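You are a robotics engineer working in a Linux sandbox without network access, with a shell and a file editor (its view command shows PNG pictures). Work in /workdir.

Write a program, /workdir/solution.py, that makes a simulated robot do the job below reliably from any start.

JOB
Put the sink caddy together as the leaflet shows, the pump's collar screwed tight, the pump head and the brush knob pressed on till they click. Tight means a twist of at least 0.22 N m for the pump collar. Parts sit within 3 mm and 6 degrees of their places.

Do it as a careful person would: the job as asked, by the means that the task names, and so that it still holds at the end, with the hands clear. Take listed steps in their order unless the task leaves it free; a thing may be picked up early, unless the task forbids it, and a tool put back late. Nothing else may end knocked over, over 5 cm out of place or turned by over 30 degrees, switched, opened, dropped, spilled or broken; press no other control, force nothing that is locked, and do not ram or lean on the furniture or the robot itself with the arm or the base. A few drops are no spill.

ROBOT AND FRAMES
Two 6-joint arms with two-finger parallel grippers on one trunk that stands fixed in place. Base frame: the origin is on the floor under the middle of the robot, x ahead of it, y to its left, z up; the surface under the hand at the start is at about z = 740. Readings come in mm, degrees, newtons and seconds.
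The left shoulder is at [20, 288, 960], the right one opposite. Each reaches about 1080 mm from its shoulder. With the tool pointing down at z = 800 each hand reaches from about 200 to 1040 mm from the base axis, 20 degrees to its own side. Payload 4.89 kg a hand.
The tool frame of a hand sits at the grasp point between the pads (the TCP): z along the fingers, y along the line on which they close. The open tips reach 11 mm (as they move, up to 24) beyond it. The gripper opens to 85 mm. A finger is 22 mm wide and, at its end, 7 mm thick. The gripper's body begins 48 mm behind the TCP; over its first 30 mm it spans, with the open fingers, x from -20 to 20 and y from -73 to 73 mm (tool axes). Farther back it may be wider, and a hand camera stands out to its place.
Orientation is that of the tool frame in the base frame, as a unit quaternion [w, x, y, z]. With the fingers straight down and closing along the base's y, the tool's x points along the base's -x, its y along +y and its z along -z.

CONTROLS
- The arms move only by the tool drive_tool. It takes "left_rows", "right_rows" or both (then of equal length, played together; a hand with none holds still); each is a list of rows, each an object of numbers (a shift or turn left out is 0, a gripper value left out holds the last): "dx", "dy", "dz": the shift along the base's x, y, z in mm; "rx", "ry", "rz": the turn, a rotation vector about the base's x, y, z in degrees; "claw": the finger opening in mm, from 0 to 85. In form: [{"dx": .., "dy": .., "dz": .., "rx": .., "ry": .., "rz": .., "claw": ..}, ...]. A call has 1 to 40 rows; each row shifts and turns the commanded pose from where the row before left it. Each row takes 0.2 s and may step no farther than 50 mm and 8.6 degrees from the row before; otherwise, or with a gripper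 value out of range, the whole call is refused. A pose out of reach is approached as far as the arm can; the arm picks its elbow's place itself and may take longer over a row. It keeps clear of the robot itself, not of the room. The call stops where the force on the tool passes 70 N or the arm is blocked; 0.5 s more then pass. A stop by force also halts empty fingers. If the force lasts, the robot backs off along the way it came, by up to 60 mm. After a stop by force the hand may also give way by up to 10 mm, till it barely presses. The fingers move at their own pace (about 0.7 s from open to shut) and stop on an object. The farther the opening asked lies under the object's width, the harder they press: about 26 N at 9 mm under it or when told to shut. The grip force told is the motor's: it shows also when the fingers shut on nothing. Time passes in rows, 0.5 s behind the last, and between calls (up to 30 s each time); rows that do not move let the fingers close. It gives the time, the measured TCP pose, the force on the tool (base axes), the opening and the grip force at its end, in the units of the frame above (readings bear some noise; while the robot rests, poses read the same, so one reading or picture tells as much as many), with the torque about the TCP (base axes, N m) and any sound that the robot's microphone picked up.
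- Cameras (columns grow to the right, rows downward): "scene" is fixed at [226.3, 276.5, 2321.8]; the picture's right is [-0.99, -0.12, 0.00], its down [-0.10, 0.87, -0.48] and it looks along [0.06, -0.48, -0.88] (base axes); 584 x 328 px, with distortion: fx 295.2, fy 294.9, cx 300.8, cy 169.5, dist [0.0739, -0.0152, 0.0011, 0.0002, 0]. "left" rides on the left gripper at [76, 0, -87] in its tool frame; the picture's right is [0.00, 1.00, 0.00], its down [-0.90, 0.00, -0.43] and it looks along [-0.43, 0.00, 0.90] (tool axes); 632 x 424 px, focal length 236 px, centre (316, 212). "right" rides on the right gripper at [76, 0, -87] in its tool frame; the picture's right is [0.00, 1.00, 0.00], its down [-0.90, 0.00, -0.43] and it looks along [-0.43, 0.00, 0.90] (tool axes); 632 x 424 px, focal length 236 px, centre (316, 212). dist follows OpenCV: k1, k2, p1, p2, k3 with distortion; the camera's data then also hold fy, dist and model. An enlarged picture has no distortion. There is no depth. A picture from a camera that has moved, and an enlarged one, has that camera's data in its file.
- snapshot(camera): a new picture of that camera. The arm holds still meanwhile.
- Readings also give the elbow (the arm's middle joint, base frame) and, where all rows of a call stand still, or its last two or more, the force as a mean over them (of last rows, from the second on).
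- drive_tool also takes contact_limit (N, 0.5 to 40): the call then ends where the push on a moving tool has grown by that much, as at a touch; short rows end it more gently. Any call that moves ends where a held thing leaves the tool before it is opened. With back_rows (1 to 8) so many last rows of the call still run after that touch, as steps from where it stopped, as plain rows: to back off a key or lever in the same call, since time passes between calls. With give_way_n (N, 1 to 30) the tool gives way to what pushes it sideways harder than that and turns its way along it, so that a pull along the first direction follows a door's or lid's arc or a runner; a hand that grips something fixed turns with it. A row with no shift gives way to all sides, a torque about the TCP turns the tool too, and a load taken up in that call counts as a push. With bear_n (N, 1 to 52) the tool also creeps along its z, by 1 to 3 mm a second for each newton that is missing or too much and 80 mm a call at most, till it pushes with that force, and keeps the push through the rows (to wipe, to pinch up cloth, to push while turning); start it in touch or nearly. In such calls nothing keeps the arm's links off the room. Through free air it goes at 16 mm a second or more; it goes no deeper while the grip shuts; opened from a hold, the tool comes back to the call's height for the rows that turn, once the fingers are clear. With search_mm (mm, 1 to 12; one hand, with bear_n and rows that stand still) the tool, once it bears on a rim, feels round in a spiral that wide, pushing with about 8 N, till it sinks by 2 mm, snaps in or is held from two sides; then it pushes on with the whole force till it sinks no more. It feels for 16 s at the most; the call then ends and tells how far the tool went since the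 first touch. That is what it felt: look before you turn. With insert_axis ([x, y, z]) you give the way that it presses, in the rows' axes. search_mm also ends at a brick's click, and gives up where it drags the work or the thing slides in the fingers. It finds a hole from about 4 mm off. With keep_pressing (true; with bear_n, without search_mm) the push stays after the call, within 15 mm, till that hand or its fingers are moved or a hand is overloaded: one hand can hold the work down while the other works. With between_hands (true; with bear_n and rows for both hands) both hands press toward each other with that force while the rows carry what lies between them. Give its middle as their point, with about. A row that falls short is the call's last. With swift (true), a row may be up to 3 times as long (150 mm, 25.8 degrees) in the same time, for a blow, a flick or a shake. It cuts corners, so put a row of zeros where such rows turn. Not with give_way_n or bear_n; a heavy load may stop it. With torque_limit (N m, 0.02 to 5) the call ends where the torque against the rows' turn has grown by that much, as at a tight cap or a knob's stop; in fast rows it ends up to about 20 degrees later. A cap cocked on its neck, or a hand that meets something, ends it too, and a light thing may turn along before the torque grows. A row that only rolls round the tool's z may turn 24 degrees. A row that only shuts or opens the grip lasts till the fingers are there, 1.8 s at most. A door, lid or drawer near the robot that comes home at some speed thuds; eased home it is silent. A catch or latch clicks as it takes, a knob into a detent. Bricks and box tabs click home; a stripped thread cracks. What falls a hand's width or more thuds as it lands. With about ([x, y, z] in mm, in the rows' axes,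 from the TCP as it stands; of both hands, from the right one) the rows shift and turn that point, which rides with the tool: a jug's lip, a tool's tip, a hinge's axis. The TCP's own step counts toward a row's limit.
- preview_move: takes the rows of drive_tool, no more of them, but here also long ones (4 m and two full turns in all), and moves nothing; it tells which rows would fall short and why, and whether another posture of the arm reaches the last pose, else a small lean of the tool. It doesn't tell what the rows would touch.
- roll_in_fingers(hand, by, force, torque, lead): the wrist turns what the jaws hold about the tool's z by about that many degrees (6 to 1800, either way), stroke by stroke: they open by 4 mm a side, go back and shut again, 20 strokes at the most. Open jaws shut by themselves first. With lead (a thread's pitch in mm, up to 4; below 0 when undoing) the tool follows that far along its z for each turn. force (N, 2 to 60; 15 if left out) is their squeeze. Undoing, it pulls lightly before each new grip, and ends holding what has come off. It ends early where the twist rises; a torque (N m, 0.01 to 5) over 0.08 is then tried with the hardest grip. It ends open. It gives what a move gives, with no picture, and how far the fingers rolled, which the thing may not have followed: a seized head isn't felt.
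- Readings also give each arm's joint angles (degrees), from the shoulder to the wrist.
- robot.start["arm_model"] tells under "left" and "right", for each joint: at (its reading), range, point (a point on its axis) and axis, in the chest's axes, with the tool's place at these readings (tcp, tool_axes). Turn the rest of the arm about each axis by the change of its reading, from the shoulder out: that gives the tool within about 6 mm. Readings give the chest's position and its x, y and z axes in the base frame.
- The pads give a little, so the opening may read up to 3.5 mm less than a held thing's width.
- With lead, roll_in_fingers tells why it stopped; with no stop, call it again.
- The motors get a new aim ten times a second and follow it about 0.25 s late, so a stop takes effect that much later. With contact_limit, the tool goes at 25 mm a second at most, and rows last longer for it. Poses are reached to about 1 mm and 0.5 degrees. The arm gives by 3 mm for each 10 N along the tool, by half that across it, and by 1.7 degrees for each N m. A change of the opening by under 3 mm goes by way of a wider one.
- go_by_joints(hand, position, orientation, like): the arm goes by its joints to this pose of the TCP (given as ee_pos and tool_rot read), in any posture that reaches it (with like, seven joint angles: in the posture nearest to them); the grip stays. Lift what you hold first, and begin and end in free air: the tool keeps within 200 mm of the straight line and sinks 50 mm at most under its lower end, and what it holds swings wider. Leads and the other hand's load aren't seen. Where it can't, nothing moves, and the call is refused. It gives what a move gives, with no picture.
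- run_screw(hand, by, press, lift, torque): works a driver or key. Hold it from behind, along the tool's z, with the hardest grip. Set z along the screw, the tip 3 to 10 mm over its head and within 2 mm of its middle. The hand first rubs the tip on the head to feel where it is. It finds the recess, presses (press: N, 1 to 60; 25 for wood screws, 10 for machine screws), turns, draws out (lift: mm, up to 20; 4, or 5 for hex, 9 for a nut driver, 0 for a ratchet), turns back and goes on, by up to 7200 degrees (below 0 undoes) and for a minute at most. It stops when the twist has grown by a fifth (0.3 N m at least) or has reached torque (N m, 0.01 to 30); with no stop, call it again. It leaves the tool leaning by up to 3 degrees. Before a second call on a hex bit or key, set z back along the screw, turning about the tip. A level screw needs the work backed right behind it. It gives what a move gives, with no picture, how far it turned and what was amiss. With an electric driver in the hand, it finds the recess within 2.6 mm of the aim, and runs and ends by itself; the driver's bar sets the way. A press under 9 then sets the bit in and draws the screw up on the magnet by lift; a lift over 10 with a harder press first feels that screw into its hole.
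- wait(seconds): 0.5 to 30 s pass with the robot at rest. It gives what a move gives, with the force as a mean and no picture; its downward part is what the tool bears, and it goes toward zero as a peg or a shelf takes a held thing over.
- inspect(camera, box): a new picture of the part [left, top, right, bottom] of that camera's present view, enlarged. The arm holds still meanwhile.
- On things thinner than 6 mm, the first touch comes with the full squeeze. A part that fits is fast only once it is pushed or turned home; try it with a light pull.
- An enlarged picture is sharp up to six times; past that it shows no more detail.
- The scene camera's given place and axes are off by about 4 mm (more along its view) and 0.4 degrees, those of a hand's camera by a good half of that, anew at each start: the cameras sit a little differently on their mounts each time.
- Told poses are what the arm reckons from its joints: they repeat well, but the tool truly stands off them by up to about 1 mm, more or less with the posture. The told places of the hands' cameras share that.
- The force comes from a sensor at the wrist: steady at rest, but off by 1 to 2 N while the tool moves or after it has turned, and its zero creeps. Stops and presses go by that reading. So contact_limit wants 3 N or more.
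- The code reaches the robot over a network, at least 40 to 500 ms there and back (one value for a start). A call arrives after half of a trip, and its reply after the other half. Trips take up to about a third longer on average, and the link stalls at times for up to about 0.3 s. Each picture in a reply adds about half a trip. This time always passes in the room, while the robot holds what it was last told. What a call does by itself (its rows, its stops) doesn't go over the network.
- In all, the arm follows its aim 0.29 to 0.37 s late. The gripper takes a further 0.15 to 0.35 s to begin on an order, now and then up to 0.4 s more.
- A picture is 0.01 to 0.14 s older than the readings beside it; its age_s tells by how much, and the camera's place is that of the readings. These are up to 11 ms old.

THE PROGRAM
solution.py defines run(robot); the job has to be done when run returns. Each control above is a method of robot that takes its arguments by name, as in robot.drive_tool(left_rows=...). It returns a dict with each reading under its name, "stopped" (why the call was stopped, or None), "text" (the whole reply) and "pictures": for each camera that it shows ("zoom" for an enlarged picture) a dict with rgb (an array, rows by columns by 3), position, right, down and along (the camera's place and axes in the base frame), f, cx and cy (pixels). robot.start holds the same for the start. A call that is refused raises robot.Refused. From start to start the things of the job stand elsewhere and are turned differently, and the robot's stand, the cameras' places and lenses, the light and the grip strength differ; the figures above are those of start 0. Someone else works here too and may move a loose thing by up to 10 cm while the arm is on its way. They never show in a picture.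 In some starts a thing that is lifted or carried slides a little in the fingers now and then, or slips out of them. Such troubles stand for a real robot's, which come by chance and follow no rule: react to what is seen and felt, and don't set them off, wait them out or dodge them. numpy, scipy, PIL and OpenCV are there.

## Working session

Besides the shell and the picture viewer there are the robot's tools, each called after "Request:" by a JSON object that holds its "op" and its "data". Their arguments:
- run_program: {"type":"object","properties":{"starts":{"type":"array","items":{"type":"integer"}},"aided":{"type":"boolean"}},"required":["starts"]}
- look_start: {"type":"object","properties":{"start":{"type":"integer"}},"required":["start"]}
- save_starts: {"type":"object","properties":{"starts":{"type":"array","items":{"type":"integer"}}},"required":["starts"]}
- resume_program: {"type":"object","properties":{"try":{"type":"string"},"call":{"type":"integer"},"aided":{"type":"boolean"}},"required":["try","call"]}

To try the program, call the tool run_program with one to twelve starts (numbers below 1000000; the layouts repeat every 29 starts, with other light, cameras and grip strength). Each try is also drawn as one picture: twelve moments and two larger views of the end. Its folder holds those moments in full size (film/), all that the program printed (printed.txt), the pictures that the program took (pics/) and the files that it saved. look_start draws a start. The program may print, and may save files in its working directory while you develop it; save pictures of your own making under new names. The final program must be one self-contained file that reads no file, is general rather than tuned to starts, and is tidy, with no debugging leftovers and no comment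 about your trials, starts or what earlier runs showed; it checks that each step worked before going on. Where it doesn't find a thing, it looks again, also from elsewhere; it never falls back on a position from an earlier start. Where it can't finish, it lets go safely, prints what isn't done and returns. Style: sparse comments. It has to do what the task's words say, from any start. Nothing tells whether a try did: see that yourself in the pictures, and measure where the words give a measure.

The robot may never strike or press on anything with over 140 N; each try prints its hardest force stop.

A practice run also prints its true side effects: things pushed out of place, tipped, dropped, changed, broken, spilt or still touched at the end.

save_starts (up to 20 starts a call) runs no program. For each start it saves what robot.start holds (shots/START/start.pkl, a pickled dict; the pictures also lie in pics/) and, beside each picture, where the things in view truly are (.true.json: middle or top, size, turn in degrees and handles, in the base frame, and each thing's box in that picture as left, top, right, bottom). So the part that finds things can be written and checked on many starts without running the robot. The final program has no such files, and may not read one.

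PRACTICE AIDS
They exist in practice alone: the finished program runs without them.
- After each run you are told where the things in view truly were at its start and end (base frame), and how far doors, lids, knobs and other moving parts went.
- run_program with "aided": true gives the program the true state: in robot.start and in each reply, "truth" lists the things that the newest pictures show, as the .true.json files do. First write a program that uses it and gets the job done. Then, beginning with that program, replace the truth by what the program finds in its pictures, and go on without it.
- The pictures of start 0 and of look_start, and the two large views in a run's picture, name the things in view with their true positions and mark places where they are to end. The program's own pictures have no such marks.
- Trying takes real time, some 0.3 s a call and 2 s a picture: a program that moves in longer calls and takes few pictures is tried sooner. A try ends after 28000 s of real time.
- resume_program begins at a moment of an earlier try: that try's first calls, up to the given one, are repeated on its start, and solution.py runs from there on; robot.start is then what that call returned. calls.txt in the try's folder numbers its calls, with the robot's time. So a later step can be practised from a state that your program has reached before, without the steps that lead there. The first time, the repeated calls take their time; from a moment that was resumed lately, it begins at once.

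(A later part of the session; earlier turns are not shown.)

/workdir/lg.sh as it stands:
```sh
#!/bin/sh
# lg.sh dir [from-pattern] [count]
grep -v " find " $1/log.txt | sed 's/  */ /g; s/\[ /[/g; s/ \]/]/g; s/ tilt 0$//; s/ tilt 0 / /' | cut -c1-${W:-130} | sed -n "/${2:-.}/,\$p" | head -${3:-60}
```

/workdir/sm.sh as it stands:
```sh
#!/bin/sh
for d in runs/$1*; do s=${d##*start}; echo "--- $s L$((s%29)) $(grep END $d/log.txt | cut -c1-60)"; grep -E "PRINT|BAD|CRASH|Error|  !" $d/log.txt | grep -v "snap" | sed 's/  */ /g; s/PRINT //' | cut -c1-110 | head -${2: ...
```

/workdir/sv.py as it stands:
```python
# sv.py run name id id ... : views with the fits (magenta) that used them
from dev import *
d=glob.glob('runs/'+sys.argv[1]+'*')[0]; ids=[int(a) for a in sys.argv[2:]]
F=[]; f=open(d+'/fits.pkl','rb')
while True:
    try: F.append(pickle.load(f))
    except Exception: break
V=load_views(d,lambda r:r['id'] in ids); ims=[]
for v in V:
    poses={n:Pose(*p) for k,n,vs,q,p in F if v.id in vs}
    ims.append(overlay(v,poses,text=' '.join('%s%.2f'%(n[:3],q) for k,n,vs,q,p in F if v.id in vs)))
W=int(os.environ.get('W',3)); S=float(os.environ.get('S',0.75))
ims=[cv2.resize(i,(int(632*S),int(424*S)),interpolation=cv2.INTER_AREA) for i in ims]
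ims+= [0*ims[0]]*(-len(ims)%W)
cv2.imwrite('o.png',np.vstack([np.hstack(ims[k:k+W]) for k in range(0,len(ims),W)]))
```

Request:
{"op": "run_program", "data": {"starts": [151,154,156,157,158,160,161,162,166,168], "aided": true}}

```text
start 151: the program ran to its end; ended at 1578 s after 655 calls; force stops 0; side effects: none; picture: runs/028_start151/film.png
truly, at the start (base frame, mm): sink caddy middle [800.0, -29.0, 756.0], turned -136.0 degrees; drain grid middle [838.0, -157.0, 756.0], turned -29.0 degrees; sponge fin middle [1000.0, 97.0, 799.0], turned -136.0 degrees; brush cup middle [734.0, -210.0, 758.0], turned 152.0 degrees; brush head middle [627.0, -19.0, 769.0], turned -41.0 degrees; soap bottle middle [969.0, -45.0, 794.0], turned 42.0 degrees; neck seal middle [777.0, 91.0, 744.0], turned -154.0 degrees; pump barrel middle [1047.0, 48.0, 814.0], turned -136.0 degrees; pump spring middle [945.0, 236.0, 757.0], turned 95.0 degrees; pump piston middle [903.0, -92.0, 765.0], turned -2.0 degrees; brush knob middle [647.0, -119.0, 763.0], turned 120.0 degrees; pump collar middle [792.0, 193.0, 754.0], turned -47.0 degrees; pump head middle [896.0, 177.0, 751.0], turned -39.0 degrees; leaflet middle [995.0, -268.0, 873.0], turned -127.0 degrees
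truly, at the end (base frame, mm): sink caddy middle [800.0, -29.0, 756.0], turned -136.0 degrees; drain grid middle [748.0, -79.0, 767.0], turned 44.0 degrees; sponge fin middle [748.0, -79.0, 791.0], turned -136.0 degrees; brush cup middle [810.0, -20.0, 769.0], turned 166.0 degrees; brush head middle [810.0, -19.0, 784.0], turned 19.0 degrees; soap bottle middle [860.0, 29.0, 805.0], turned 42.0 degrees; pump spring middle [860.0, 29.0, 839.0], turned 92.0 degrees; brush knob middle [810.0, -19.0, 824.0], turned 120.0 degrees; pump collar middle [860.0, 29.0, 859.0], turned -60.0 degrees; pump head middle [850.0, 39.0, 906.0], turned -136.0 degrees

start 154: the program ran to its end; ended at 1260 s after 519 calls; force stops 0; side effects: none; picture: runs/028_start154/film.png
truly, at the start (base frame, mm): sink caddy middle [780.0, -140.0, 756.0], turned -90.0 degrees; drain grid middle [661.0, -338.0, 756.0], turned 154.0 degrees; sponge fin middle [889.0, 43.0, 799.0], turned -55.0 degrees; brush cup middle [881.0, -357.0, 758.0], turned 32.0 degrees; brush head middle [963.0, -224.0, 769.0], turned -100.0 degrees; soap bottle middle [651.0, -114.0, 794.0], turned -105.0 degrees; neck seal middle [682.0, -27.0, 744.0], turned 16.0 degrees; pump barrel middle [945.0, 81.0, 814.0], turned -55.0 degrees; pump spring middle [711.0, -37.0, 746.0], turned -109.0 degrees; pump piston middle [736.0, 16.0, 765.0], turned -109.0 degrees; brush knob middle [763.0, -338.0, 763.0], turned -44.0 degrees; pump collar middle [634.0, 52.0, 754.0], turned -22.0 degrees; pump head middle [895.0, -125.0, 751.0], turned 38.0 degrees; cracked seal middle [700.0, 370.0, 745.0], turned -90.0 degrees; parts rack middle [906.0, 85.0, 770.0], turned -55.0 degrees; new seal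 middle [700.0, 460.0, 745.0], turned -90.0 degrees
truly, at the end (base frame, mm): sink caddy middle [780.0, -140.0, 756.0], turned -90.0 degrees; drain grid middle [780.0, -213.0, 767.0], turned 90.0 degrees; sponge fin middle [778.0, -212.0, 791.0], turned -90.0 degrees; brush cup middle [780.0, -128.0, 769.0], turned 94.0 degrees; brush head middle [780.0, -127.0, 784.0], turned -56.0 degrees; soap bottle middle [780.0, -57.0, 805.0], turned -92.0 degrees; neck seal middle [781.0, -57.0, 863.0], turned 26.0 degrees; pump piston middle [780.0, -57.0, 881.0], turned -85.0 degrees; brush knob middle [780.0, -127.0, 824.0], turned 15.0 degrees; pump collar middle [780.0, -57.0, 859.0], turned 3.0 degrees; pump head middle [767.0, -57.0, 906.0], turned -90.0 degrees; new seal middle [700.0, 460.0, 745.0], turned -90.0 degrees; cracked seal middle [700.0, 370.0, 745.0], turned -90.0 degrees

start 156: the program ran to its end; ended at 1267 s after 546 calls; force stops 0; side effects: none; picture: runs/028_start156/film.png
truly, at the start (base frame, mm): sink caddy middle [813.0, -79.0, 756.0], turned -102.0 degrees; drain grid middle [642.0, -184.0, 756.0], turned 85.0 degrees; sponge fin middle [857.0, 94.0, 799.0], turned -90.0 degrees; brush cup middle [797.0, -266.0, 758.0], turned -23.0 degrees; brush head middle [967.0, -177.0, 769.0], turned 174.0 degrees; soap bottle middle [954.0, -67.0, 794.0], turned -30.0 degrees; neck seal middle [676.0, 128.0, 744.0], turned -4.0 degrees; pump barrel middle [925.0, 94.0, 814.0], turned -90.0 degrees; pump spring middle [815.0, 186.0, 757.0], turned -118.0 degrees; pump piston middle [637.0, 122.0, 746.0], turned 99.0 degrees; brush knob middle [660.0, -29.0, 763.0], turned -138.0 degrees; pump collar middle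 [631.0, 187.0, 754.0], turned -130.0 degrees; pump head middle [703.0, 78.0, 751.0], turned -90.0 degrees; cracked seal middle [700.0, 420.0, 745.0], turned -90.0 degrees; new seal middle [700.0, 510.0, 745.0], turned -90.0 degrees; scrap tray middle [860.0, 450.0, 752.0], turned -90.0 degrees
truly, at the end (base frame, mm): sink caddy middle [813.0, -79.0, 756.0], turned -102.0 degrees; drain grid middle [642.0, -184.0, 756.0], turned 85.0 degrees; sponge fin middle [857.0, 94.0, 799.0], turned -90.0 degrees; brush cup middle [797.0, -266.0, 758.0], turned -23.0 degrees; brush head middle [967.0, -177.0, 769.0], turned 174.0 degrees; soap bottle middle [830.0, 2.0, 805.0], turned -104.0 degrees; neck seal middle [830.0, 2.0, 863.0], turned -57.0 degrees; pump barrel middle [830.0, 2.0, 819.0], turned -102.0 degrees; pump spring middle [830.0, 2.0, 839.0], turned -136.0 degrees; pump piston middle [830.0, 2.0, 881.0], turned 124.0 degrees; brush knob middle [660.0, -29.0, 763.0], turned -138.0 degrees; pump collar middle [830.0, 2.0, 859.0], turned -128.0 degrees; pump head middle [703.0, 78.0, 751.0], turned -90.0 degrees; parts rack middle [895.0, 119.0, 770.0], turned -90.0 degrees; leaflet middle [1129.0, -78.0, 873.0], turned -96.0 degrees

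start 157: the program ran to its end; ended at 1136 s after 476 calls; force stops 0; side effects: none; picture: runs/028_start157/film.png
truly, at the start (base frame, mm): sink caddy middle [612.0, 170.0, 756.0], turned 105.0 degrees; drain grid middle [542.0, 9.0, 756.0], turned 119.0 degrees; sponge fin middle [813.0, 227.0, 799.0], turned -139.0 degrees; brush cup middle [570.0, -175.0, 758.0], turned 148.0 degrees; brush head middle [425.0, 35.0, 769.0], turned -20.0 degrees; soap bottle middle [788.0, 87.0, 794.0], turned 179.0 degrees; neck seal middle [812.0, 329.0, 744.0], turned 94.0 degrees; pump barrel middle [887.0, 188.0, 772.0], turned -164.0 degrees; pump spring middle [712.0, 6.0, 757.0], turned -107.0 degrees; pump piston middle [774.0, 293.0, 765.0], turned -95.0 degrees; brush knob middle [461.0, -63.0, 763.0], turned -171.0 degrees; pump collar middle [901.0, 318.0, 754.0], turned -120.0 degrees; pump head middle [1022.0, 130.0, 751.0], turned -124.0 degrees; leaflet middle [870.0, -105.0, 873.0], turned -139.0 degrees
truly, at the end (base frame, mm): sink caddy middle [612.0, 170.0, 756.0], turned 105.0 degrees; drain grid middle [592.0, 241.0, 767.0], turned 104.0 degrees; sponge fin middle [592.0, 241.0, 791.0], turned -76.0 degrees; brush cup middle [615.0, 158.0, 769.0], turned 146.0 degrees; brush head middle [614.0, 159.0, 784.0], turned -20.0 degrees; soap bottle middle [633.0, 90.0, 805.0], turned -167.0 degrees; neck seal middle [633.0, 89.0, 863.0], turned 73.0 degrees; pump spring middle [633.0, 91.0, 839.0], turned -107.0 degrees; pump piston middle [633.0, 90.0, 881.0], turned -80.0 degrees; brush knob middle [614.0, 159.0, 824.0], turned -156.0 degrees; pump collar middle [633.0, 90.0, 859.0], turned 136.0 degrees; pump head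 middle [647.0, 93.0, 906.0], turned 105.0 degrees

start 158: the program ran to its end; ended at 776 s after 470 calls; force stops 0; side effects: none; picture: runs/028_start158/film.png
truly, at the start (base frame, mm): sink caddy middle [799.0, -138.0, 756.0], turned -90.0 degrees; drain grid middle [866.0, -360.0, 756.0], turned 117.0 degrees; sponge fin middle [839.0, 71.0, 799.0], turned -85.0 degrees; brush cup middle [922.0, -145.0, 758.0], turned 31.0 degrees; brush head middle [720.0, -314.0, 769.0], turned 20.0 degrees; soap bottle middle [726.0, 251.0, 794.0], turned 23.0 degrees; neck seal middle [758.0, 53.0, 744.0], turned 46.0 degrees; pump barrel middle [952.0, 181.0, 749.0], turned 84.0 degrees; pump spring middle [675.0, 39.0, 757.0], turned -59.0 degrees; pump piston middle [657.0, -74.0, 765.0], turned -129.0 degrees; brush knob middle [635.0, -235.0, 763.0], turned 2.0 degrees; pump collar middle [669.0, -163.0, 754.0], turned -95.0 degrees; pump head middle [684.0, 149.0, 751.0], turned 5.0 degrees; cracked seal middle [700.0, 370.0, 745.0], turned -90.0 degrees; parts rack middle [875.0, 99.0, 770.0], turned -85.0 degrees; new seal middle [700.0, 460.0, 745.0], turned -90.0 degrees
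truly, at the end (base frame, mm): sink caddy middle [799.0, -138.0, 756.0], turned -90.0 degrees; drain grid middle [866.0, -360.0, 756.0], turned 117.0 degrees; sponge fin middle [840.0, 71.0, 799.0], turned -85.0 degrees; brush cup middle [922.0, -145.0, 758.0], turned 31.0 degrees; brush head middle [720.0, -314.0, 769.0], turned 20.0 degrees; soap bottle middle [799.0, -55.0, 805.0], turned 0.0 degrees; neck seal middle [798.0, -125.0, 755.0], turned 76.0 degrees; pump barrel middle [758.0, 17.0, 750.0], turned -127.0 degrees; pump spring middle [675.0, 39.0, 757.0], turned -59.0 degrees; pump piston middle [657.0, -74.0, 765.0], turned -129.0 degrees; brush knob middle [635.0, -235.0, 763.0], turned 2.0 degrees; pump collar middle [669.0, -163.0, 754.0], turned -95.0 degrees; pump head middle [684.0, 149.0, 751.0], turned 5.0 degrees; parts rack middle [875.0, 99.0, 770.0], turned -85.0 degrees; scrap tray middle [860.0, 400.0, 752.0], turned -90.0 degrees; cracked seal middle [700.0, 370.0, 745.0], turned -90.0 degrees

start 160: the program ran to its end; ended at 1262 s after 522 calls; force stops 0; side effects: none; picture: runs/028_start160/film.png
truly, at the start (base frame, mm): sink caddy middle [848.0, -70.0, 756.0], turned 171.0 degrees; drain grid middle [832.0, -195.0, 756.0], turned -90.0 degrees; sponge fin middle [860.0, 146.0, 799.0], turned -86.0 degrees; brush cup middle [700.0, -327.0, 758.0], turned -97.0 degrees; brush head middle [651.0, -156.0, 769.0], turned 136.0 degrees; soap bottle middle [665.0, -31.0, 794.0], turned 46.0 degrees; neck seal middle [879.0, 288.0, 744.0], turned -14.0 degrees; pump barrel middle [928.0, 150.0, 814.0], turned -86.0 degrees; pump spring middle [743.0, 344.0, 757.0], turned -5.0 degrees; pump piston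 middle [700.0, 104.0, 765.0], turned -147.0 degrees; brush knob middle [861.0, -318.0, 763.0], turned 132.0 degrees; pump collar middle [784.0, 54.0, 754.0], turned -31.0 degrees; pump head middle [687.0, 161.0, 751.0], turned 115.0 degrees; cracked seal middle [700.0, 470.0, 745.0], turned -90.0 degrees; new seal middle [700.0, 560.0, 745.0], turned -90.0 degrees; parts rack middle [896.0, 173.0, 770.0], turned -86.0 degrees
truly, at the end (base frame, mm): sink caddy middle [847.0, -70.0, 756.0], turned 171.0 degrees; drain grid middle [775.0, -58.0, 767.0], turned -9.0 degrees; sponge fin middle [775.0, -58.0, 791.0], turned 171.0 degrees; brush cup middle [860.0, -73.0, 769.0], turned -111.0 degrees; brush head middle [860.0, -73.0, 784.0], turned 154.0 degrees; soap bottle middle [930.0, -83.0, 805.0], turned -10.0 degrees; neck seal middle [929.0, -83.0, 863.0], turned -48.0 degrees; pump barrel middle [929.0, -83.0, 819.0], turned -110.0 degrees; pump spring middle [928.0, -83.0, 839.0], turned -57.0 degrees; pump piston middle [930.0, -83.0, 881.0], turned -152.0 degrees; brush knob middle [860.0, -73.0, 824.0], turned -168.0 degrees; pump collar middle [930.0, -83.0, 859.0], turned -57.0 degrees; pump head middle [932.0, -69.0, 907.0], turned 171.0 degrees; cracked seal middle [700.0, 470.0, 745.0], turned -90.0 degrees

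start 161: the program ran to its end; ended at 1601 s after 641 calls; force stops 0; side effects: none; picture: runs/028_start161/film.png
truly, at the start (base frame, mm): sink caddy middle [867.0, -254.0, 756.0], turned -69.0 degrees; drain grid middle [731.0, -256.0, 756.0], turned 85.0 degrees; sponge fin middle [808.0, -38.0, 799.0], turned -84.0 degrees; brush cup middle [685.0, -117.0, 758.0], turned 24.0 degrees; brush head middle [846.0, -438.0, 769.0], turned -22.0 degrees; soap bottle middle [673.0, 120.0, 794.0], turned -113.0 degrees; neck seal middle [947.0, -13.0, 744.0], turned 121.0 degrees; pump barrel middle [875.0, -32.0, 814.0], turned -84.0 degrees; pump spring middle [628.0, 17.0, 757.0], turned 145.0 degrees; pump collar middle [735.0, -19.0, 754.0], turned -165.0 degrees; pump head middle [810.0, 160.0, 751.0], turned -154.0 degrees; cracked seal middle [700.0, 270.0, 745.0], turned -90.0 degrees; new seal middle [700.0, 360.0, 745.0], turned -90.0 degrees; parts rack middle [843.0, -10.0, 770.0], turned -84.0 degrees; scrap tray middle [860.0, 300.0, 752.0], turned -90.0 degrees
truly, at the end (base frame, mm): sink caddy middle [867.0, -254.0, 756.0], turned -69.0 degrees; drain grid middle [893.0, -323.0, 767.0], turned 111.0 degrees; sponge fin middle [893.0, -323.0, 791.0], turned -69.0 degrees; brush cup middle [862.0, -242.0, 769.0], turned 85.0 degrees; brush head middle [865.0, -243.0, 784.0], turned 66.0 degrees; soap bottle middle [837.0, -177.0, 805.0], turned -160.0 degrees; neck seal middle [837.0, -176.0, 863.0], turned 161.0 degrees; pump spring middle [838.0, -176.0, 839.0], turned 108.0 degrees; pump piston middle [836.0, -177.0, 881.0], turned 65.0 degrees; brush knob middle [865.0, -243.0, 824.0], turned 142.0 degrees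; pump collar middle [837.0, -177.0, 859.0], turned 168.0 degrees; pump head middle [823.0, -182.0, 908.0], turned -69.0 degrees

start 162: the program ran to its end; ended at 1822 s after 904 calls; force stops 0; side effects: none; picture: runs/028_start162/film.png
truly, at the start (base frame, mm): sink caddy middle [811.0, 22.0, 756.0], turned -179.0 degrees; drain grid middle [699.0, -232.0, 756.0], turned -163.0 degrees; sponge fin middle [751.0, 185.0, 799.0], turned -106.0 degrees; brush cup middle [942.0, -168.0, 758.0], turned -5.0 degrees; brush head middle [829.0, -140.0, 769.0], turned 154.0 degrees; soap bottle middle [767.0, 319.0, 794.0], turned 17.0 degrees; pump barrel middle [816.0, 167.0, 814.0], turned -106.0 degrees; pump spring middle [660.0, -22.0, 757.0], turned -33.0 degrees; pump piston middle [658.0, 53.0, 765.0], turned 49.0 degrees; brush knob middle [915.0, -264.0, 763.0], turned -45.0 degrees; pump collar middle [652.0, 130.0, 754.0], turned 110.0 degrees; pump head middle [715.0, -101.0, 751.0], turned 26.0 degrees; cracked seal middle [700.0, 470.0, 745.0], turned -90.0 degrees; parts rack middle [794.0, 199.0, 770.0], turned -106.0 degrees; new seal middle [700.0, 560.0, 745.0], turned -90.0 degrees; scrap tray middle [860.0, 500.0, 752.0], turned -90.0 degrees
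truly, at the end (base frame, mm): sink caddy middle [811.0, 22.0, 756.0], turned -179.0 degrees; drain grid middle [739.0, 19.0, 767.0], turned 1.0 degrees; sponge fin middle [739.0, 18.0, 791.0], turned -179.0 degrees; brush cup middle [823.0, 22.0, 769.0], turned -4.0 degrees; brush head middle [822.0, 22.0, 784.0], turned -175.0 degrees; soap bottle middle [894.0, 23.0, 805.0], turned -1.0 degrees; pump barrel middle [895.0, 23.0, 819.0], turned -129.0 degrees; pump spring middle [895.0, 23.0, 839.0], turned -25.0 degrees; pump piston middle [895.0, 24.0, 881.0], turned 40.0 degrees; brush knob middle [822.0, 22.0, 824.0], turned -15.0 degrees; pump collar middle [894.0, 23.0, 859.0], turned 98.0 degrees; pump head middle [894.0, 38.0, 906.0], turned -179.0 degrees; cracked seal middle [700.0, 470.0, 745.0], turned -90.0 degrees

start 166: the program ran to its end; ended at 1322 s after 493 calls; force stops 0; side effects: none; picture: runs/028_start166/film.png
truly, at the start (base frame, mm): sink caddy middle [850.0, -1.0, 756.0], turned 0.0 degrees; drain grid middle [708.0, -127.0, 756.0], turned 55.0 degrees; sponge fin middle [791.0, 140.0, 799.0], turned -75.0 degrees; brush cup middle [643.0, -13.0, 758.0], turned 36.0 degrees; brush head middle [835.0, -159.0, 769.0], turned -153.0 degrees; soap bottle middle [695.0, 228.0, 794.0], turned -81.0 degrees; neck seal middle [942.0, 133.0, 744.0], turned 143.0 degrees; pump barrel middle [856.0, 157.0, 814.0], turned -75.0 degrees; pump spring middle [613.0, 120.0, 757.0], turned 64.0 degrees; pump piston middle [937.0, 144.0, 773.0], turned -16.0 degrees; brush knob middle [714.0, -268.0, 763.0], turned -110.0 degrees; pump collar middle [901.0, 314.0, 754.0], turned 96.0 degrees; pump head middle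 [688.0, 97.0, 751.0], turned -70.0 degrees; cracked seal middle [700.0, 520.0, 745.0], turned -90.0 degrees; new seal middle [700.0, 610.0, 745.0], turned -90.0 degrees; scrap tray middle [860.0, 550.0, 752.0], turned -90.0 degrees
truly, at the end (base frame, mm): sink caddy middle [850.0, 0.0, 756.0], turned 0.0 degrees; drain grid middle [923.0, -1.0, 767.0], turned 180.0 degrees; sponge fin middle [923.0, 0.0, 791.0], turned 0.0 degrees; brush cup middle [838.0, -1.0, 769.0], turned -39.0 degrees; brush head middle [839.0, 0.0, 784.0], turned 146.0 degrees; soap bottle middle [767.0, 0.0, 805.0], turned -92.0 degrees; neck seal middle [767.0, 0.0, 863.0], turned 105.0 degrees; pump barrel middle [767.0, 0.0, 819.0], turned -79.0 degrees; pump spring middle [768.0, 0.0, 839.0], turned 33.0 degrees; pump piston middle [767.0, 0.0, 881.0], turned -10.0 degrees; brush knob middle [839.0, 0.0, 824.0], turned -141.0 degrees; pump collar middle [767.0, 0.0, 859.0], turned 24.0 degrees; pump head middle [767.0, -14.0, 907.0], turned 0.0 degrees; cracked seal middle [700.0, 520.0, 745.0], turned -90.0 degrees

start 168: the program ran to its end; ended at 1477 s after 658 calls; force stops 0; side effects: none; picture: runs/028_start168/film.png
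truly, at the start (base frame, mm): sink caddy middle [856.0, -212.0, 756.0], turned 6.0 degrees; drain grid middle [726.0, -366.0, 756.0], turned 77.0 degrees; sponge fin middle [840.0, 84.0, 799.0], turned -83.0 degrees; brush cup middle [734.0, -85.0, 758.0], turned -56.0 degrees; brush head middle [667.0, -237.0, 769.0], turned -40.0 degrees; soap bottle middle [742.0, 224.0, 794.0], turned 7.0 degrees; neck seal middle [749.0, 16.0, 744.0], turned -45.0 degrees; pump barrel middle [934.0, 113.0, 773.0], turned 104.0 degrees; pump spring middle [695.0, 58.0, 757.0], turned 22.0 degrees; pump piston middle [809.0, 13.0, 765.0], turned 5.0 degrees; brush knob middle [835.0, -101.0, 763.0], turned 151.0 degrees; pump collar middle [663.0, -3.0, 754.0], turned -101.0 degrees; pump head middle [873.0, 274.0, 751.0], turned 93.0 degrees; cracked seal middle [700.0, 370.0, 745.0], turned -90.0 degrees; new seal middle [700.0, 460.0, 745.0], turned -90.0 degrees; scrap tray middle [860.0, 400.0, 752.0], turned -90.0 degrees
truly, at the end (base frame, mm): sink caddy middle [856.0, -212.0, 756.0], turned 6.0 degrees; drain grid middle [929.0, -203.0, 767.0], turned 7.0 degrees; sponge fin middle [929.0, -204.0, 791.0], turned 7.0 degrees; brush cup middle [844.0, -213.0, 769.0], turned -102.0 degrees; brush head middle [845.0, -213.0, 784.0], turned -68.0 degrees; soap bottle middle [773.0, -221.0, 805.0], turned 5.0 degrees; neck seal middle [773.0, -221.0, 863.0], turned -79.0 degrees; pump barrel middle [773.0, -221.0, 819.0], turned -146.0 degrees; pump spring middle [774.0, -220.0, 839.0], turned -43.0 degrees; pump piston middle [773.0, -222.0, 881.0], turned -34.0 degrees; brush knob middle [845.0, -213.0, 824.0], turned 105.0 degrees; pump collar middle [773.0,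 -221.0, 859.0], turned -127.0 degrees; pump head middle [775.0, -237.0, 907.0], turned 6.0 degrees; new seal middle [700.0, 460.0, 745.0], turned -90.0 degrees; cracked seal middle [700.0, 370.0, 745.0], turned -90.0 degrees
```

```bash
cd /workdir; ./sm.sh 028 12
```

```text
--- 151 L6 655/1578 END real 2031 cpu 170 MB 286 views 204
139/323 spring: the spring is not where it was
253/586 collar: the fingers missed the collar
318/748 collar: the collar is not where it was
655/1578 done
--- 154 L9 519/1260 END real 1729 cpu 132 MB 267 views 159
216/509 collar: the collar has moved
519/1260 done
--- 156 L11 546/1267 END real 1686 cpu 72 MB 262 views 140
159/348 seal: the seal does not go in
334/718 spring: no way to grasp the spring
537/1253 collar: cannot get a view of the collar
538/1255 collar: no clear way for the left hand
539/1256 collar: no clear way for the left hand
540/1258 collar: no clear way for the left hand
541/1260 collar: no clear way for the left hand
542/1261 collar: no clear way for the left hand
543/1263 collar: no clear way for the left hand
544/1264 collar: no clear way for the left hand
545/1266 collar: no clear way for the left hand
546/1267 no clear way for the left hand
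--- 157 L12 476/1136 END real 1521 cpu 95 MB 307 views 130
476/1136 done
--- 158 L13 470/776 END real 953 cpu 35 MB 256 views 99
216/385 barrel: the barrel does not go in
315/521 ! thud None
458/757 barrel: the left arm fell short
460/760 ! thud None
463/765 barrel: no clear way for the left hand
464/767 barrel: no clear way for the left hand
465/769 barrel: no clear way for the left hand
466/770 barrel: no clear way for the left hand
467/772 barrel: no clear way for the left hand
468/773 barrel: no clear way for the left hand
469/775 barrel: no clear way for the left hand
470/776 no clear way for the left hand
--- 160 L15 522/1262 END real 1645 cpu 77 MB 302 views 138
493/1198 check head BAD [1.2 1.4 1.7]
522/1262 done
--- 161 L16 641/1601 END real 1996 cpu 83 MB 301 views 185
448/1207 check head BAD [-0.8 -0.7 2.6]
472/1255 check head BAD [0. 0.3 3.8]
476/1261 check head BAD [-0.2 0.4 3.9]
500/1308 check head BAD [-0.4 -0.1 5.9]
523/1354 check head BAD [-1.1 -0.5 8.4]
547/1402 check head BAD [0.3 0. 9.3]
570/1448 check head BAD [ 0.1 -0.4 12.4]
593/1496 check head BAD [-0.6 0.2 14.8]
616/1541 check head BAD [-1.3 -1.1 17.7]
640/1591 check head BAD [-0.4 0.6 19.7]
641/1601 not done: head, knob
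--- 162 L17 904/1822 END real 2837 cpu 90 MB 303 views 188
543/1074 head: the head has moved
817/1637 fin: the fin does not go in
904/1822 done
--- 166 L21 493/1322 END real 1689 cpu 139 MB 315 views 135
493/1322 done
--- 168 L23 658/1476 END real 2026 cpu 123 MB 265 views 187
470/1151 check head BAD [-1. -1.6 2.2]
494/1194 check head BAD [-0.2 -0.5 5.3]
517/1232 check head BAD [-0.3 -0.5 7.9]
541/1272 check head BAD [ 0. -0.3 9.2]
565/1312 check head BAD [-0.3 -1.4 10.1]
588/1349 check head BAD [ 0.2 -0.8 10.8]
611/1389 check head BAD [ 0.8 -1. 12.8]
634/1429 check head BAD [ 0.3 -2.3 14.4]
657/1468 check head BAD [ 0. -0.5 17.2]
658/1476 not done: head, knob
```

```bash
cd /workdir && ./lg.sh runs/028_start161 "== head" 21;  ./lg.sh runs/028_start168 "== head" 21; ./lg.sh runs/028_start160 "== head" 12; grep -h -B1 "check head" runs/028_start{151,154,157,160,162,166}/log.txt | sed 's/  */ /g' | grep -v '^--'
```

```text
272/740 == head
278/768 track piston v77,78 q0.90 [837.1 -176.3 116.] t0 y15 err [0.1 -0.3 0.]
282/779 track head v79,80 q0.78 [816.2 148.3 -0.2] t0 y-154 err [0.2 0.5 -0.2] dyaw 0
282/779 pick head left tilt 30 w26 open48 cost 2.2
285/786 seen head v81 q0.81 [0.1 -0. -0.]
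290/798 held head v82 q0.82 d [-0.1 0. -0.] r [0.1 0. -0.2] err [-0.2 0.7 -0.5] dyaw 0
293/809 held head v83 q0.87 d [0. -0. 0.] r [0.1 0. 0.2] err [-0.6 -0.5 -0.3] dyaw -0
293/809 seen piston v83 q0.75 [-5.1 2.4 57.3]
296/816 feel 4 True left [-0.7 -0.9 6.4] F [-0.1 0.6 0.4] foot 161.4
297/820 ! snap None
297/820 feel 12 False left [0.5 -0.2 5.8] F [-0.6 -0.5 7.9] foot 156.1
306/838 track head v84,85 q0.79 [836.5 -176.9 157.4] t2 y-69 err [-0.5 -0.6 0.] tilt 2 dyaw -0
306/838 check head OK [-0.6 -0.7 2.4]
306/838 == cup
312/870 track caddy v86,87 q0.89 [866.5 -254.1 -0.4] t0 y-69 err [-0.5 -0.1 -0.7]
316/880 track cup v88,89 q0.59 [684.9 -117.1 -0.1] t0 y0 err [-0.1 -0.1 -0.1]
316/880 pick cup right tilt 15 w56 open78 cost 0.3
319/888 seen cup v90 q0.59 [0.3 0.5 -0.]
325/902 held cup v91 q0.57 d [-0.1 -0. -0.1] r [0.1 0.2 -0.] err [0.1 0.1 -0.5]
327/911 held cup v92 q0.66 d [0.1 0. -0.1] r [-0. 0.1 0.] err [-0.6 -0.6 0.5]
327/911 seen caddy v92 q0.69 [0.4 0.2 0.1]
294/747 == head
300/772 track piston v81,82 q0.89 [774.1 -219.7 115.6] t0 y0 err [1.1 0.3 -0.4]
304/784 track head v83,84 q0.74 [860.2 274.5 -0.1] t0 y93 err [0.7 1.2 -0.1] dyaw 0
304/784 pick head left tilt 30 w26 open48 cost 1.2
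307/790 seen head v85 q0.82 [0.8 -0.2 -0.]
313/802 held head v86 q0.90 d [-1.9 0. 1.3] r [0.3 -0.8 0.3] err [2. 0.6 -0.4] dyaw -0
316/812 held head v87 q0.87 d [-0. 0. 0.] r [-0. 0. 0.1] err [1.5 -0.9 -0.7] tilt 1 dyaw 0
316/812 seen piston v87 q0.79 [0.1 -0.1 -0.]
318/816 feel 4 True left [-0.1 -0.5 6.8] F [0.1 0.3 0.5] foot 161.4
319/820 ! snap None
319/820 feel 12 False left [0.7 0.3 5.2] F [-0.5 -0.6 7.6] foot 155.1
328/836 track head v88,89 q0.79 [774.2 -220.6 156.7] t3 y7 err [0.7 0.5 0.1] tilt 3 dyaw -0
328/836 check head OK [0.2 -0.9 2.1]
328/836 == cup
334/866 track caddy v90,91 q0.93 [855.1 -211.7 0.] t0 y6 err [-0.9 0.3 -0.3]
338/874 track cup v92,93 q0.65 [733.9 -84.9 0.3] t0 y0 err [-0.1 0.1 0.3]
338/874 pick cup right w56 open78 cost 0.1
341/881 seen cup v94 q0.63 [0.2 -0. -0.]
346/891 held cup v95 q0.60 d [-0.6 -0.1 0.2] r [-0. 0.1 0.] err [0.2 -0.1 -0.1]
348/898 held cup v96 q0.68 d [0.2 -0. -0.] r [-0. 0.1 0.] err [-0.1 0.5 0.5] tilt 1
348/898 seen caddy v96 q0.88 [0.3 0.1 -0.]
313/777 == head
317/784 track piston v77,78 q0.82 [929.1 -83.3 116.2] t0 y15 err [0.1 -0.3 0.2]
321/794 track head v79,80 q0.70 [674.7 154.7 1.5] t0 y115 err [-0. -0.6 1.5] dyaw 0
321/794 pick head right tilt 15 w26 open48 cost 0.6
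324/800 seen head v81 q0.63 [-0.6 0.5 -0.]
330/813 held head v82 q0.85 d [-1.3 0.1 1.9] r [-2. -0.3 -0.5] err [1.3 0.4 -0.1] dyaw 1
332/820 held head v83 q0.88 d [0. 0.1 0.] r [0. 0. 0.] err [0.8 0.7 0.2] tilt 2 dyaw 1
332/820 seen piston v83 q0.69 [0.1 0. -0.]
335/826 feel 4 True left [-0.5 -0.1 7.] F [-0.3 -0.1 0.3] foot 162.2
336/831 ! snap None
336/831 feel 12 False left [0.2 -0.4 5.3] F [0.7 0.4 8.] foot 155.7
345/847 track head v84,85 q0.76 [930. -82.6 157.4] t4 y170 err [0.4 0.5 0.4] tilt 4 dyaw -0
502/1200 track head v159,160 q0.79 [858.9 28.7 155.4] t0 y-136 err [-0.5 -0.6 0.4] tilt 1 dyaw 0
502/1200 check head OK [-0.8 0.2 0.7]
646/1539 track head v200,201 q0.78 [858.8 28.8 155.4] t0 y-136 err [-0.6 -0.4 0.4] tilt 1 dyaw -0
646/1539 check head OK [-0.9 0.3 0.7]
373/931 track head v114,115 q0.77 [780. -56.6 156. ] t0 y-90 err [-0.6 0.4 1. ] tilt 1 dyaw -0
373/931 check head OK [-1.1 0.1 1.1]
513/1241 track head v155,156 q0.78 [780. -56.6 156. ] t0 y-90 err [-0.5 0.4 1. ] tilt 1 dyaw -0
513/1241 check head OK [-1.1 0.1 1. ]
324/766 track head v83,84 q0.73 [634. 89.8 155.4] t0 y105 err [0. 0.3 0.4] tilt 1 dyaw 0
324/766 check head OK [ 0.9 -0.1 0.3]
471/1122 track head v126,127 q0.73 [633.8 89.7 155.5] t0 y105 err [-0.2 0.1 0.5] tilt 1 dyaw -0
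471/1122 check head OK [ 0.7 -0.2 0.5]
345/847 track head v84,85 q0.76 [930. -82.6 157.4] t4 y170 err [0.4 0.5 0.4] tilt 4 dyaw -0
345/847 check head OK [0.9 0.7 2.2]
493/1198 track head v127,128 q0.78 [930.3 -81.9 156.9] t4 y169 err [-0.2 0.1 -0.1] tilt 5 dyaw 0
493/1198 check head BAD [1.2 1.4 1.7]
516/1242 track head v134,135 q0.68 [929.9 -82.6 157.1] t0 y172 err [-0.1 -0.2 1.1] tilt 2 dyaw 1
516/1242 check head OK [-0.3 -0.3 1.4]
616/1218 track head v108,109 q0.66 [894.1 24.9 155.8] t0 y-179 err [-0.2 0.4 0.8] tilt 2 dyaw -1
616/1218 check head OK [-0.8 1.1 0.5]
898/1803 track head v184,185 q0.78 [894.7 24.5 155.5] t0 y-178 err [0.2 0. 0.5] tilt 2 dyaw 1
898/1803 check head OK [-0.2 0.8 0.1]
332/886 track head v88,89 q0.75 [767.5 -0.1 157.2] t0 y-0 err [0.4 0.4 1.2] tilt 1 dyaw -0
332/886 check head OK [0.2 0.2 1.2]
484/1281 track head v131,132 q0.66 [767.4 -0.2 157.4] t0 y-1 err [0.1 0.3 1.4] tilt 1 dyaw -1
484/1281 check head OK [0.1 0.1 1.5]
```

```bash
cd /workdir && export W=118; ./lg.sh runs/028_start156 "== seal" 13; echo ...; ./lg.sh runs/028_start156 "does not go in" 4;  echo ...; ./lg.sh runs/028_start156 "== spring" 7; grep "find spring" runs/028_start156/log.txt; echo ...; ./lg.sh runs/028_start156 "== collar" 18; echo 158; ./lg.sh runs/028_start158 "== barrel" 200 | awk '/feel/{n++; if(n>3) next} !/feel|held/{n=0} {print}' | head -52
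```

```text
72/170 == seal
79/200 track bottle v35,36 q0.75 [829.3 2.2 11.4] t0 y-12 err [-0.7 0.2 0.4] dyaw -0
83/209 track seal v37,38 q0.72 [675.8 128. 0.9] t0 y0 err [-0.2 0. 0.9]
83/209 pick seal left w28 open50 cost 1.2
86/216 seen seal v39 q0.80 [0. -0.4 0.]
91/228 held seal v40 q0.77 d [0.6 0.2 -2.1] r [-0.6 0.5 -0.8] err [-0.6 -0.3 2.] tilt 2
93/234 held seal v41 q0.63 d [-1. -0.1 -4.3] r [0.7 -1.7 -1.5] err [-0.4 0.4 0.4] tilt 1
93/234 seen bottle v41 q0.76 [0.4 -0. -0.]
95/239 feel 4 True left [-0.1 0.2 5.2] F [-0.5 0.7 0.8] foot 123.1
97/240 held seal v42 q0.65 d [0. -0.1 -0.1] r [-0. -0. -0.] err [-0.7 0.6 0.6] tilt 1
100/246 feel 4 True left [-0.2 0.1 5.3] F [-0.6 -0.7 0.6] foot 123.2
103/252 feel 4 True left [0.1 0.4 5.1] F [-0.8 0.5 1.] foot 123.0
106/257 feel 4 True left [0.4 0.1 5.2] F [-0.2 0.5 1.5] foot 123.1
...
159/348 PRINT seal: the seal does not go in
162/356 held seal v46 q0.73 d [-0.1 0. -0.1] r [0. 0. -0.] err [-0.3 -0.4 1.2] tilt 1
164/360 feel 4 True left [-0.2 -0.3 6.6] F [0.5 -0.1 -0.2] foot 6.0
166/361 held seal v47 q0.71 d [0. 0. -0.] r [0. 0. -0.] err [-0.4 -0.3 1.1] tilt 1
...
330/706 == spring
334/718 track spring v93,94 q0.63 [869.9 8.7 8.2] t82 y-104 err [51.4 -193.5 -6.5]
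334/718 PRINT spring: no way to grasp the spring
370/793 survey 21 [0.95, 0.93]
370/793 == spring
376/820 track barrel v116,117 q0.73 [829.8 1. 27.8] t0 y-15 err [-0.2 -0. 0.8]
380/830 track spring v118,119 q0.71 [814.4 186.1 0.6] t0 y0 err [-0.6 0.1 0.3]
42/79  find spring [875.4   4.2   4.4] t87 y-99 err [  56.7 -198.1  -11.9] tilt 0
269/547  find spring [887.3  32.3   5.7] t90 y90 err [  68.4 -170.   -11.3] tilt 0
370/793  find spring [813.6 185.3  -0.1] t0 y0 err [-1.4 -0.7 -0.3] tilt 0
...
427/941 == collar
431/951 track barrel v133,134 q0.77 [829.7 1.1 27.6] t0 y-15 err [-0.3 0.1 0.6]
435/960 track collar v135,136 q0.72 [630.3 186.3 0.4] t0 y0 err [-0.7 -0.7 0.9]
435/960 pick collar left tilt 15 w36 open58 cost 0.3
438/968 seen collar v137 q0.53 [-0.1 0. -0.]
444/982 held collar v138 q0.61 d [-0.6 -0. -0.] r [-0. 0.1 0.] err [-0.6 0.2 1.2]
446/989 held collar v139 q0.77 d [-0.1 -0. 0.1] r [0. 0. -0.] err [0.2 0.1 0.5]
446/989 seen barrel v139 q0.83 [0.1 0. 0.]
449/1003 feel 4 True left [-0.3 0.6 1.5] F [0.1 -0.1 0.7] foot 114.5
485/1158 turn 35 True F [0.1 0.9 -0.1] M 0.02 z 877.0
507/1197 tighten False 4 4 5 6 8 7 8 9 8 7 10 9 9 10 9 10 9 11 10 10 5 5
511/1207 turn 11 True F [0.3 0.7 0.2] M 0.00 z 877.8
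533/1245 tighten True 2 2 2 1 10 11 10 11 15 16 17 20 18 18 22 24 32 29 32 33 1 1
537/1253 PRINT collar: cannot get a view of the collar
538/1255 PRINT collar: no clear way for the left hand
539/1256 PRINT collar: no clear way for the left hand
540/1258 PRINT collar: no clear way for the left hand
541/1260 PRINT collar: no clear way for the left hand
158
106/203 == barrel
113/230 track bottle v44,45 q0.72 [798.8 -55. 10.9] t0 y-1 err [-0.2 -0. -0.1] dyaw -1
117/236 track barrel v46,47 q0.83 [1002.5 172.4 4.4] t85 y170 err [-0.6 -0.2 0.3] tilt 85
117/236 pick barrel left tilt 40 w28 open35 cost 4.0
120/243 seen barrel v48 q0.75 [-0.2 -0.3 0.]
126/254 held barrel v49 q0.65 d [27.7 -2.6 22.2] r [1.8 20.2 -0.4] err [-3.3 -0.6 -17.] tilt 84
128/261 held barrel v50 q0.58 d [0.1 -0. -0.] r [0. 0. 0.] err [-3.6 -17. -4.3] tilt 20
128/261 seen bottle v50 q0.82 [-0. -0.7 -0.]
130/271 feel 4 True left [0.4 0.2 35.6] F [-0.2 0.1 0.2] foot 74.5
132/272 held barrel v51 q0.70 d [-22. -4.7 -17.7] r [2.6 -15.7 0.6] err [2.3 -5.4 -0.9] tilt 20
134/279 feel 4 True left [0.7 0.3 17.1] F [0.1 1.7 -0.2] foot 56.0
137/283 feel 4 True left [0.9 1. 14.2] F [0.2 0.6 1.2] foot 53.1
150/300 held barrel v52 q0.33 d [0.1 -0. 0.1] r [0. 0. -0.] err [-3.3 -23. -4.5] tilt 27
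169/324 held barrel v53 q0.35 d [-0.1 0. -0.] r [-0. -0. 0.] err [-3.2 -23.2 -4.4] tilt 28
186/346 held barrel v54 q0.34 d [0. -0. 0.] r [0. -0. 0.] err [-2.9 -22.4 -4.2] tilt 27
204/369 held barrel v55 q0.33 d [-0.1 -0. -0.] r [0. -0. 0.] err [-2.8 -23.6 -4.6] tilt 28
216/385 PRINT barrel: the barrel does not go in
219/394 held barrel v56 q0.27 d [-24.3 1. -24.6] r [-0.3 -8.6 -0.3] err [2.7 -3.6 2.5] tilt 113
222/402 feel 4 True left [0.3 -0.6 20.7] F [0.7 -0.1 1.1] foot 24.2
224/403 held barrel v57 q0.20 d [0.1 -0.1 0.1] r [-0. 0. 0.] err [2.4 -3.9 2.5] tilt 104
227/407 feel 4 True left [0.4 -0.6 20.8] F [0.9 0.3 0.9] foot 23.7
230/411 feel 4 True left [-0.2 0. 20.9] F [0.2 0.4 0.8] foot 23.4
242/426 held barrel v58 q0.21 d [0.1 -0.1 0.1] r [-0. 0. 0.] err [2.1 -3.7 2.5] tilt 104
260/449 held barrel v59 q0.21 d [0.1 -0.1 0.1] r [-0. 0. 0.] err [2.1 -3.6 2.4] tilt 104
278/473 held barrel v60 q0.29 d [1.3 -2.2 17.1] r [1.4 6.8 0.7] err [12. -5.8 -6.3] tilt 104
295/495 held barrel v61 q0.24 d [-0.8 5.2 6.7] r [-0.5 4.7 -2.4] err [25.1 -2.3 -17.4] tilt 127
314/519 held barrel v62 q0.22 d [-21.5 8.5 -13.4] r [-3. -11.8 -2.6] err [26.8 -1.7 -3.3] tilt 127
315/521 ! thud None
355/583 survey 24 [0.95, 0.89]
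355/583 track barrel v68,69,82,80 q0.10 [906.9 73.6 23.9] t0 y-84 err [-39.1 -112.4 65.9] tilt 85
355/583 track barrel v80,82 q0.04 [798. -59. 26.3] t0 y-90 err [-148. -245. 68.3] tilt 85
355/583 == barrel
361/607 track bottle v87,88 q0.71 [799. -54.4 10.9] t0 y-0 err [-0. 0.6 -0.1] dyaw -0
365/615 track barrel v89,90 q0.82 [997.4 182. 4.3] t85 y-180 err [-0.2 0.2 -1.] tilt 85
365/615 pick barrel left tilt 40 w28 open35 cost 3.4
368/622 seen barrel v91 q0.66 [1. -0.2 0.]
374/633 held barrel v92 q0.40 d [21.2 0.2 28.3] r [0.5 18.9 -0.7] err [5.8 -0.1 -19.1] tilt 85
376/640 held barrel v93 q0.61 d [8. -4.5 -8.9] r [2.9 1.4 -0.1] err [-3.2 -16.7 -1.8] tilt 19
376/640 seen bottle v93 q0.90 [0.2 -0.9 -0.]
380/653 feel 4 True left [0.1 0.8 27.3] F [-0.1 -0.3 0.] foot 66.2
382/655 held barrel v94 q0.59 d [-0. -0.1 0.] r [0. -0. 0.] err [-4.6 -21.2 -4.5] tilt 25
385/659 feel 4 True left [0.6 0.6 27.2] F [0.1 0.2 0.6] foot 66.0
389/664 feel 4 True left [0. 0.4 26.9] F [-1. -0.1 0.6] foot 65.8
400/678 held barrel v95 q0.70 d [-30.3 2. -19.1] r [0. -20.1 -2.] err [-0.1 -4.2 -3.1] tilt 25
417/703 held barrel v96 q0.46 d [-23.1 1.5 -22.9] r [1.7 -19.1 -1.9] err [0.1 -7. -9.3] tilt 26
434/726 held barrel v97 q0.42 d [-8.4 4.2 -35.4] r [-1.8 -20. -2.] err [0. -4.6 -5.4] tilt 22
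452/750 held barrel v98 q0.54 d [6.5 5. -42.9] r [1.3 -22.4 -2.5] err [0.6 -0.9 -1.] tilt 23
458/757 PRINT barrel: the left arm fell short
460/760 ! thud None
463/765 PRINT barrel: no clear way for the left hand
464/767 PRINT barrel: no clear way for the left hand
465/769 PRINT barrel: no clear way for the left hand
```

```bash
cd /workdir && export OMP_NUM_THREADS=1; python sv.py 028_start158 48 49 50 51 52 92; cp o.png o1.png; python sv.py 028_start156 40 41 93; python -c "
import cv2,numpy as np
cv2.imwrite('o.png',np.vstack([cv2.imread(f) for f in ('o1.png','o.png')]))"; grep -h "pick barrel" -A2 runs/028*/log.txt | grep -E "pick|held" | sed 's/  */ /g' | cut -c1-110; grep -h "pick seal" -A6 runs/028*/log.txt | grep -E "held|feel" | sed 's/  */ /g' | cut -c1-90 | head -30
```

```text
104/234 pick barrel left tilt 45 w28 open50 cost 2.1
113/252 held barrel v43 q0.80 d [-0.4 -0.4 0.2] r [ 0.1 -0.1 -0.1] err [ 0.1 -0.5 -0.1] tilt 0
117/262 pick barrel left tilt 15 w28 open50 cost 0.6
126/280 held barrel v49 q0.64 d [-0.2 -0.3 0.1] r [ 0.1 -0. -0. ] err [ 0.3 -0. 0.5] tilt 0
308/649 pick barrel left tilt 15 w28 open50 cost 0.3
317/670 held barrel v89 q0.67 d [-0.4 -0.2 -0. ] r [ 0.1 -0. -0. ] err [-0.4 -0.3 0.5] tilt 0
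101/212 pick barrel left tilt 55 w28 open41 cost 3.0
110/230 held barrel v44 q0.70 d [ 1.2 -0.4 0.6] r [-0. 0.3 -0. ] err [-0.2 1.2 -0.6] tilt 85
117/236 pick barrel left tilt 40 w28 open35 cost 4.0
126/254 held barrel v49 q0.65 d [27.7 -2.6 22.2] r [ 1.8 20.2 -0.4] err [ -3.3 -0.6 -17. ] tilt 84
365/615 pick barrel left tilt 40 w28 open35 cost 3.4
374/633 held barrel v92 q0.40 d [21.2 0.2 28.3] r [ 0.5 18.9 -0.7] err [ 5.8 -0.1 -19.1] tilt 85
109/249 pick barrel left tilt 30 w28 open50 cost 0.8
117/266 held barrel v46 q0.61 d [-0.1 0.3 0.1] r [-0.1 -0. 0. ] err [-0.9 -0.4 0.2] tilt 0
113/292 pick barrel right tilt 15 w28 open50 cost 0.3
122/315 held barrel v49 q0.59 d [-0.1 -0.2 0. ] r [-0. -0. 0.] err [ 0.4 -0.2 0. ] tilt 0
104/213 pick barrel left tilt 15 w28 open50 cost 0.3
113/233 held barrel v44 q0.71 d [-0.5 -0.2 0. ] r [ 0. -0. -0.] err [ 0.5 -0.6 0.3] tilt 0
128/313 pick barrel left tilt 0 w28 open50 cost 0.1
137/333 held barrel v51 q0.47 d [-0.3 0.3 0. ] r [-0.1 -0. -0. ] err [ 0.2 -0.1 0.7] tilt 0
103/228 pick barrel left tilt 22 w28 open50 cost 1.2
112/265 held barrel v45 q0.67 d [-0.3 0.2 -0.1] r [-0. 0. -0.] err [0.4 0.1 0.6] tilt 113
130/316 pick barrel right tilt 40 w28 open50 cost 1.8
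139/335 held barrel v52 q0.19 d [-0.4 0. -0. ] r [ 0. -0. 0.] err [-1. 0.8 -0.2] tilt 84
84/197 held seal v34 q0.78 d [ 0.3 0. -0.1] r [ 0. -0. 0.] err [-0.7 -0.2 0.7] tilt 0
86/202 held seal v35 q0.80 d [ 0.1 0. -0.1] r [-0. -0. 0.] err [-0.2 -0.3 1. ] tilt 0
88/206 feel 4 False left [ 0.1 -0.7 2. ] F [ 0.8 -0.5 2.6] foot 119.5
93/202 held seal v40 q0.77 d [ 0.6 -0. -1.6] r [ 0.2 0.8 -0.5] err [-0.9 0.2 1.5] tilt 1
95/207 held seal v41 q0.75 d [ 0.1 -0. -0. ] r [ 0. 0. -0.] err [-0.5 -0.3 1.6] tilt 1
98/212 feel 4 True left [0.5 0.2 3.1] F [-0.3 0.5 0.5] foot 121.0
91/228 held seal v40 q0.77 d [ 0.6 0.2 -2.1] r [-0.6 0.5 -0.8] err [-0.6 -0.3 2. ] tilt 2
93/234 held seal v41 q0.63 d [-1. -0.1 -4.3] r [ 0.7 -1.7 -1.5] err [-0.4 0.4 0.4] tilt 1
95/239 feel 4 True left [-0.1 0.2 5.2] F [-0.5 0.7 0.8] foot 123.1
97/240 held seal v42 q0.65 d [ 0. -0.1 -0.1] r [-0. -0. -0.] err [-0.7 0.6 0.6] tilt 1
288/607 held seal v80 q0.78 d [-0.1 -0. -1.9] r [ 1.2 -0.1 0.9] err [-0.1 -0.4 1.8] tilt 1
290/613 held seal v81 q0.70 d [ 0.1 -0.1 0. ] r [-0. -0. 0.] err [-0.4 0.3 2. ] tilt 0
292/618 feel 4 True left [ 0.5 -0.2 2.6] F [0. 0.5 0.9] foot 120.7
81/171 held seal v35 q0.68 d [-0.3 -0.1 -1.8] r [-0.9 -0.8 -1.9] err [0.3 0.1 0.8] tilt 1
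83/178 held seal v36 q0.68 d [ 0.1 0. -0. ] r [ 0. -0. 0.] err [0.7 0. 0.3] tilt 3
85/182 feel 4 True left [-0. 0.2 2.5] F [ 0. -0.1 0.3] foot 119.8
94/184 held seal v40 q0.74 d [-0.8 -0.1 -1.3] r [ 0.1 -0.1 0. ] err [-0.4 -0.6 1.7] tilt 1
96/189 held seal v41 q0.74 d [ 0. -0. -0.] r [0. 0. 0.] err [-0.2 -0.3 1.6] tilt 1
98/192 feel 4 True left [ 0. -0.5 2.1] F [-0.4 -0.3 0.3] foot 120.4
87/202 held seal v37 q0.79 d [-0.7 0.1 -0.7] r [-0.4 -0.5 0.2] err [-0.1 -0.3 0.2] tilt 1
90/212 held seal v38 q0.72 d [ 0. -0. 0.] r [-0. 0. 0.] err [-0.8 -0.5 -0.2] tilt 0
93/218 feel 4 True left [ 0.6 -0.1 1.8] F [ 0. -0.1 0.9] foot 119.2
91/231 held seal v40 q0.70 d [-1.1 -0. -1.1] r [ 0.4 -1. -0.3] err [-0.3 -0.1 -0.3] tilt 1
93/236 held seal v41 q0.75 d [ 0. -0. -0.] r [ 0. -0. -0.] err [ 0.1 -0.4 -0.1] tilt 2
95/241 feel 4 False left [-0. -0.1 2.1] F [0.3 0.6 3.4] foot 119.6
84/176 held seal v35 q0.73 d [ 0. 0. -1.4] r [-0. -0.7 0. ] err [ 0.4 -0.5 0.9] tilt 0
86/181 held seal v36 q0.72 d [ 0.1 -0. -0. ] r [-0. -0. -0.] err [-0.4 0.2 0.4] tilt 1
88/185 feel 4 False left [ 0.1 -0.1 2.1] F [ 0. -0.2 3.1] foot 119.5
108/270 held seal v42 q0.73 d [-0.8 0.1 -1.3] r [-1.1 -0.9 -2.4] err [-0.2 0.4 0.3] tilt 1
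110/276 held seal v43 q0.73 d [ 0.1 -0.1 0. ] r [-0. -0. -0.] err [-0.3 -0.1 0.8] tilt 1
```

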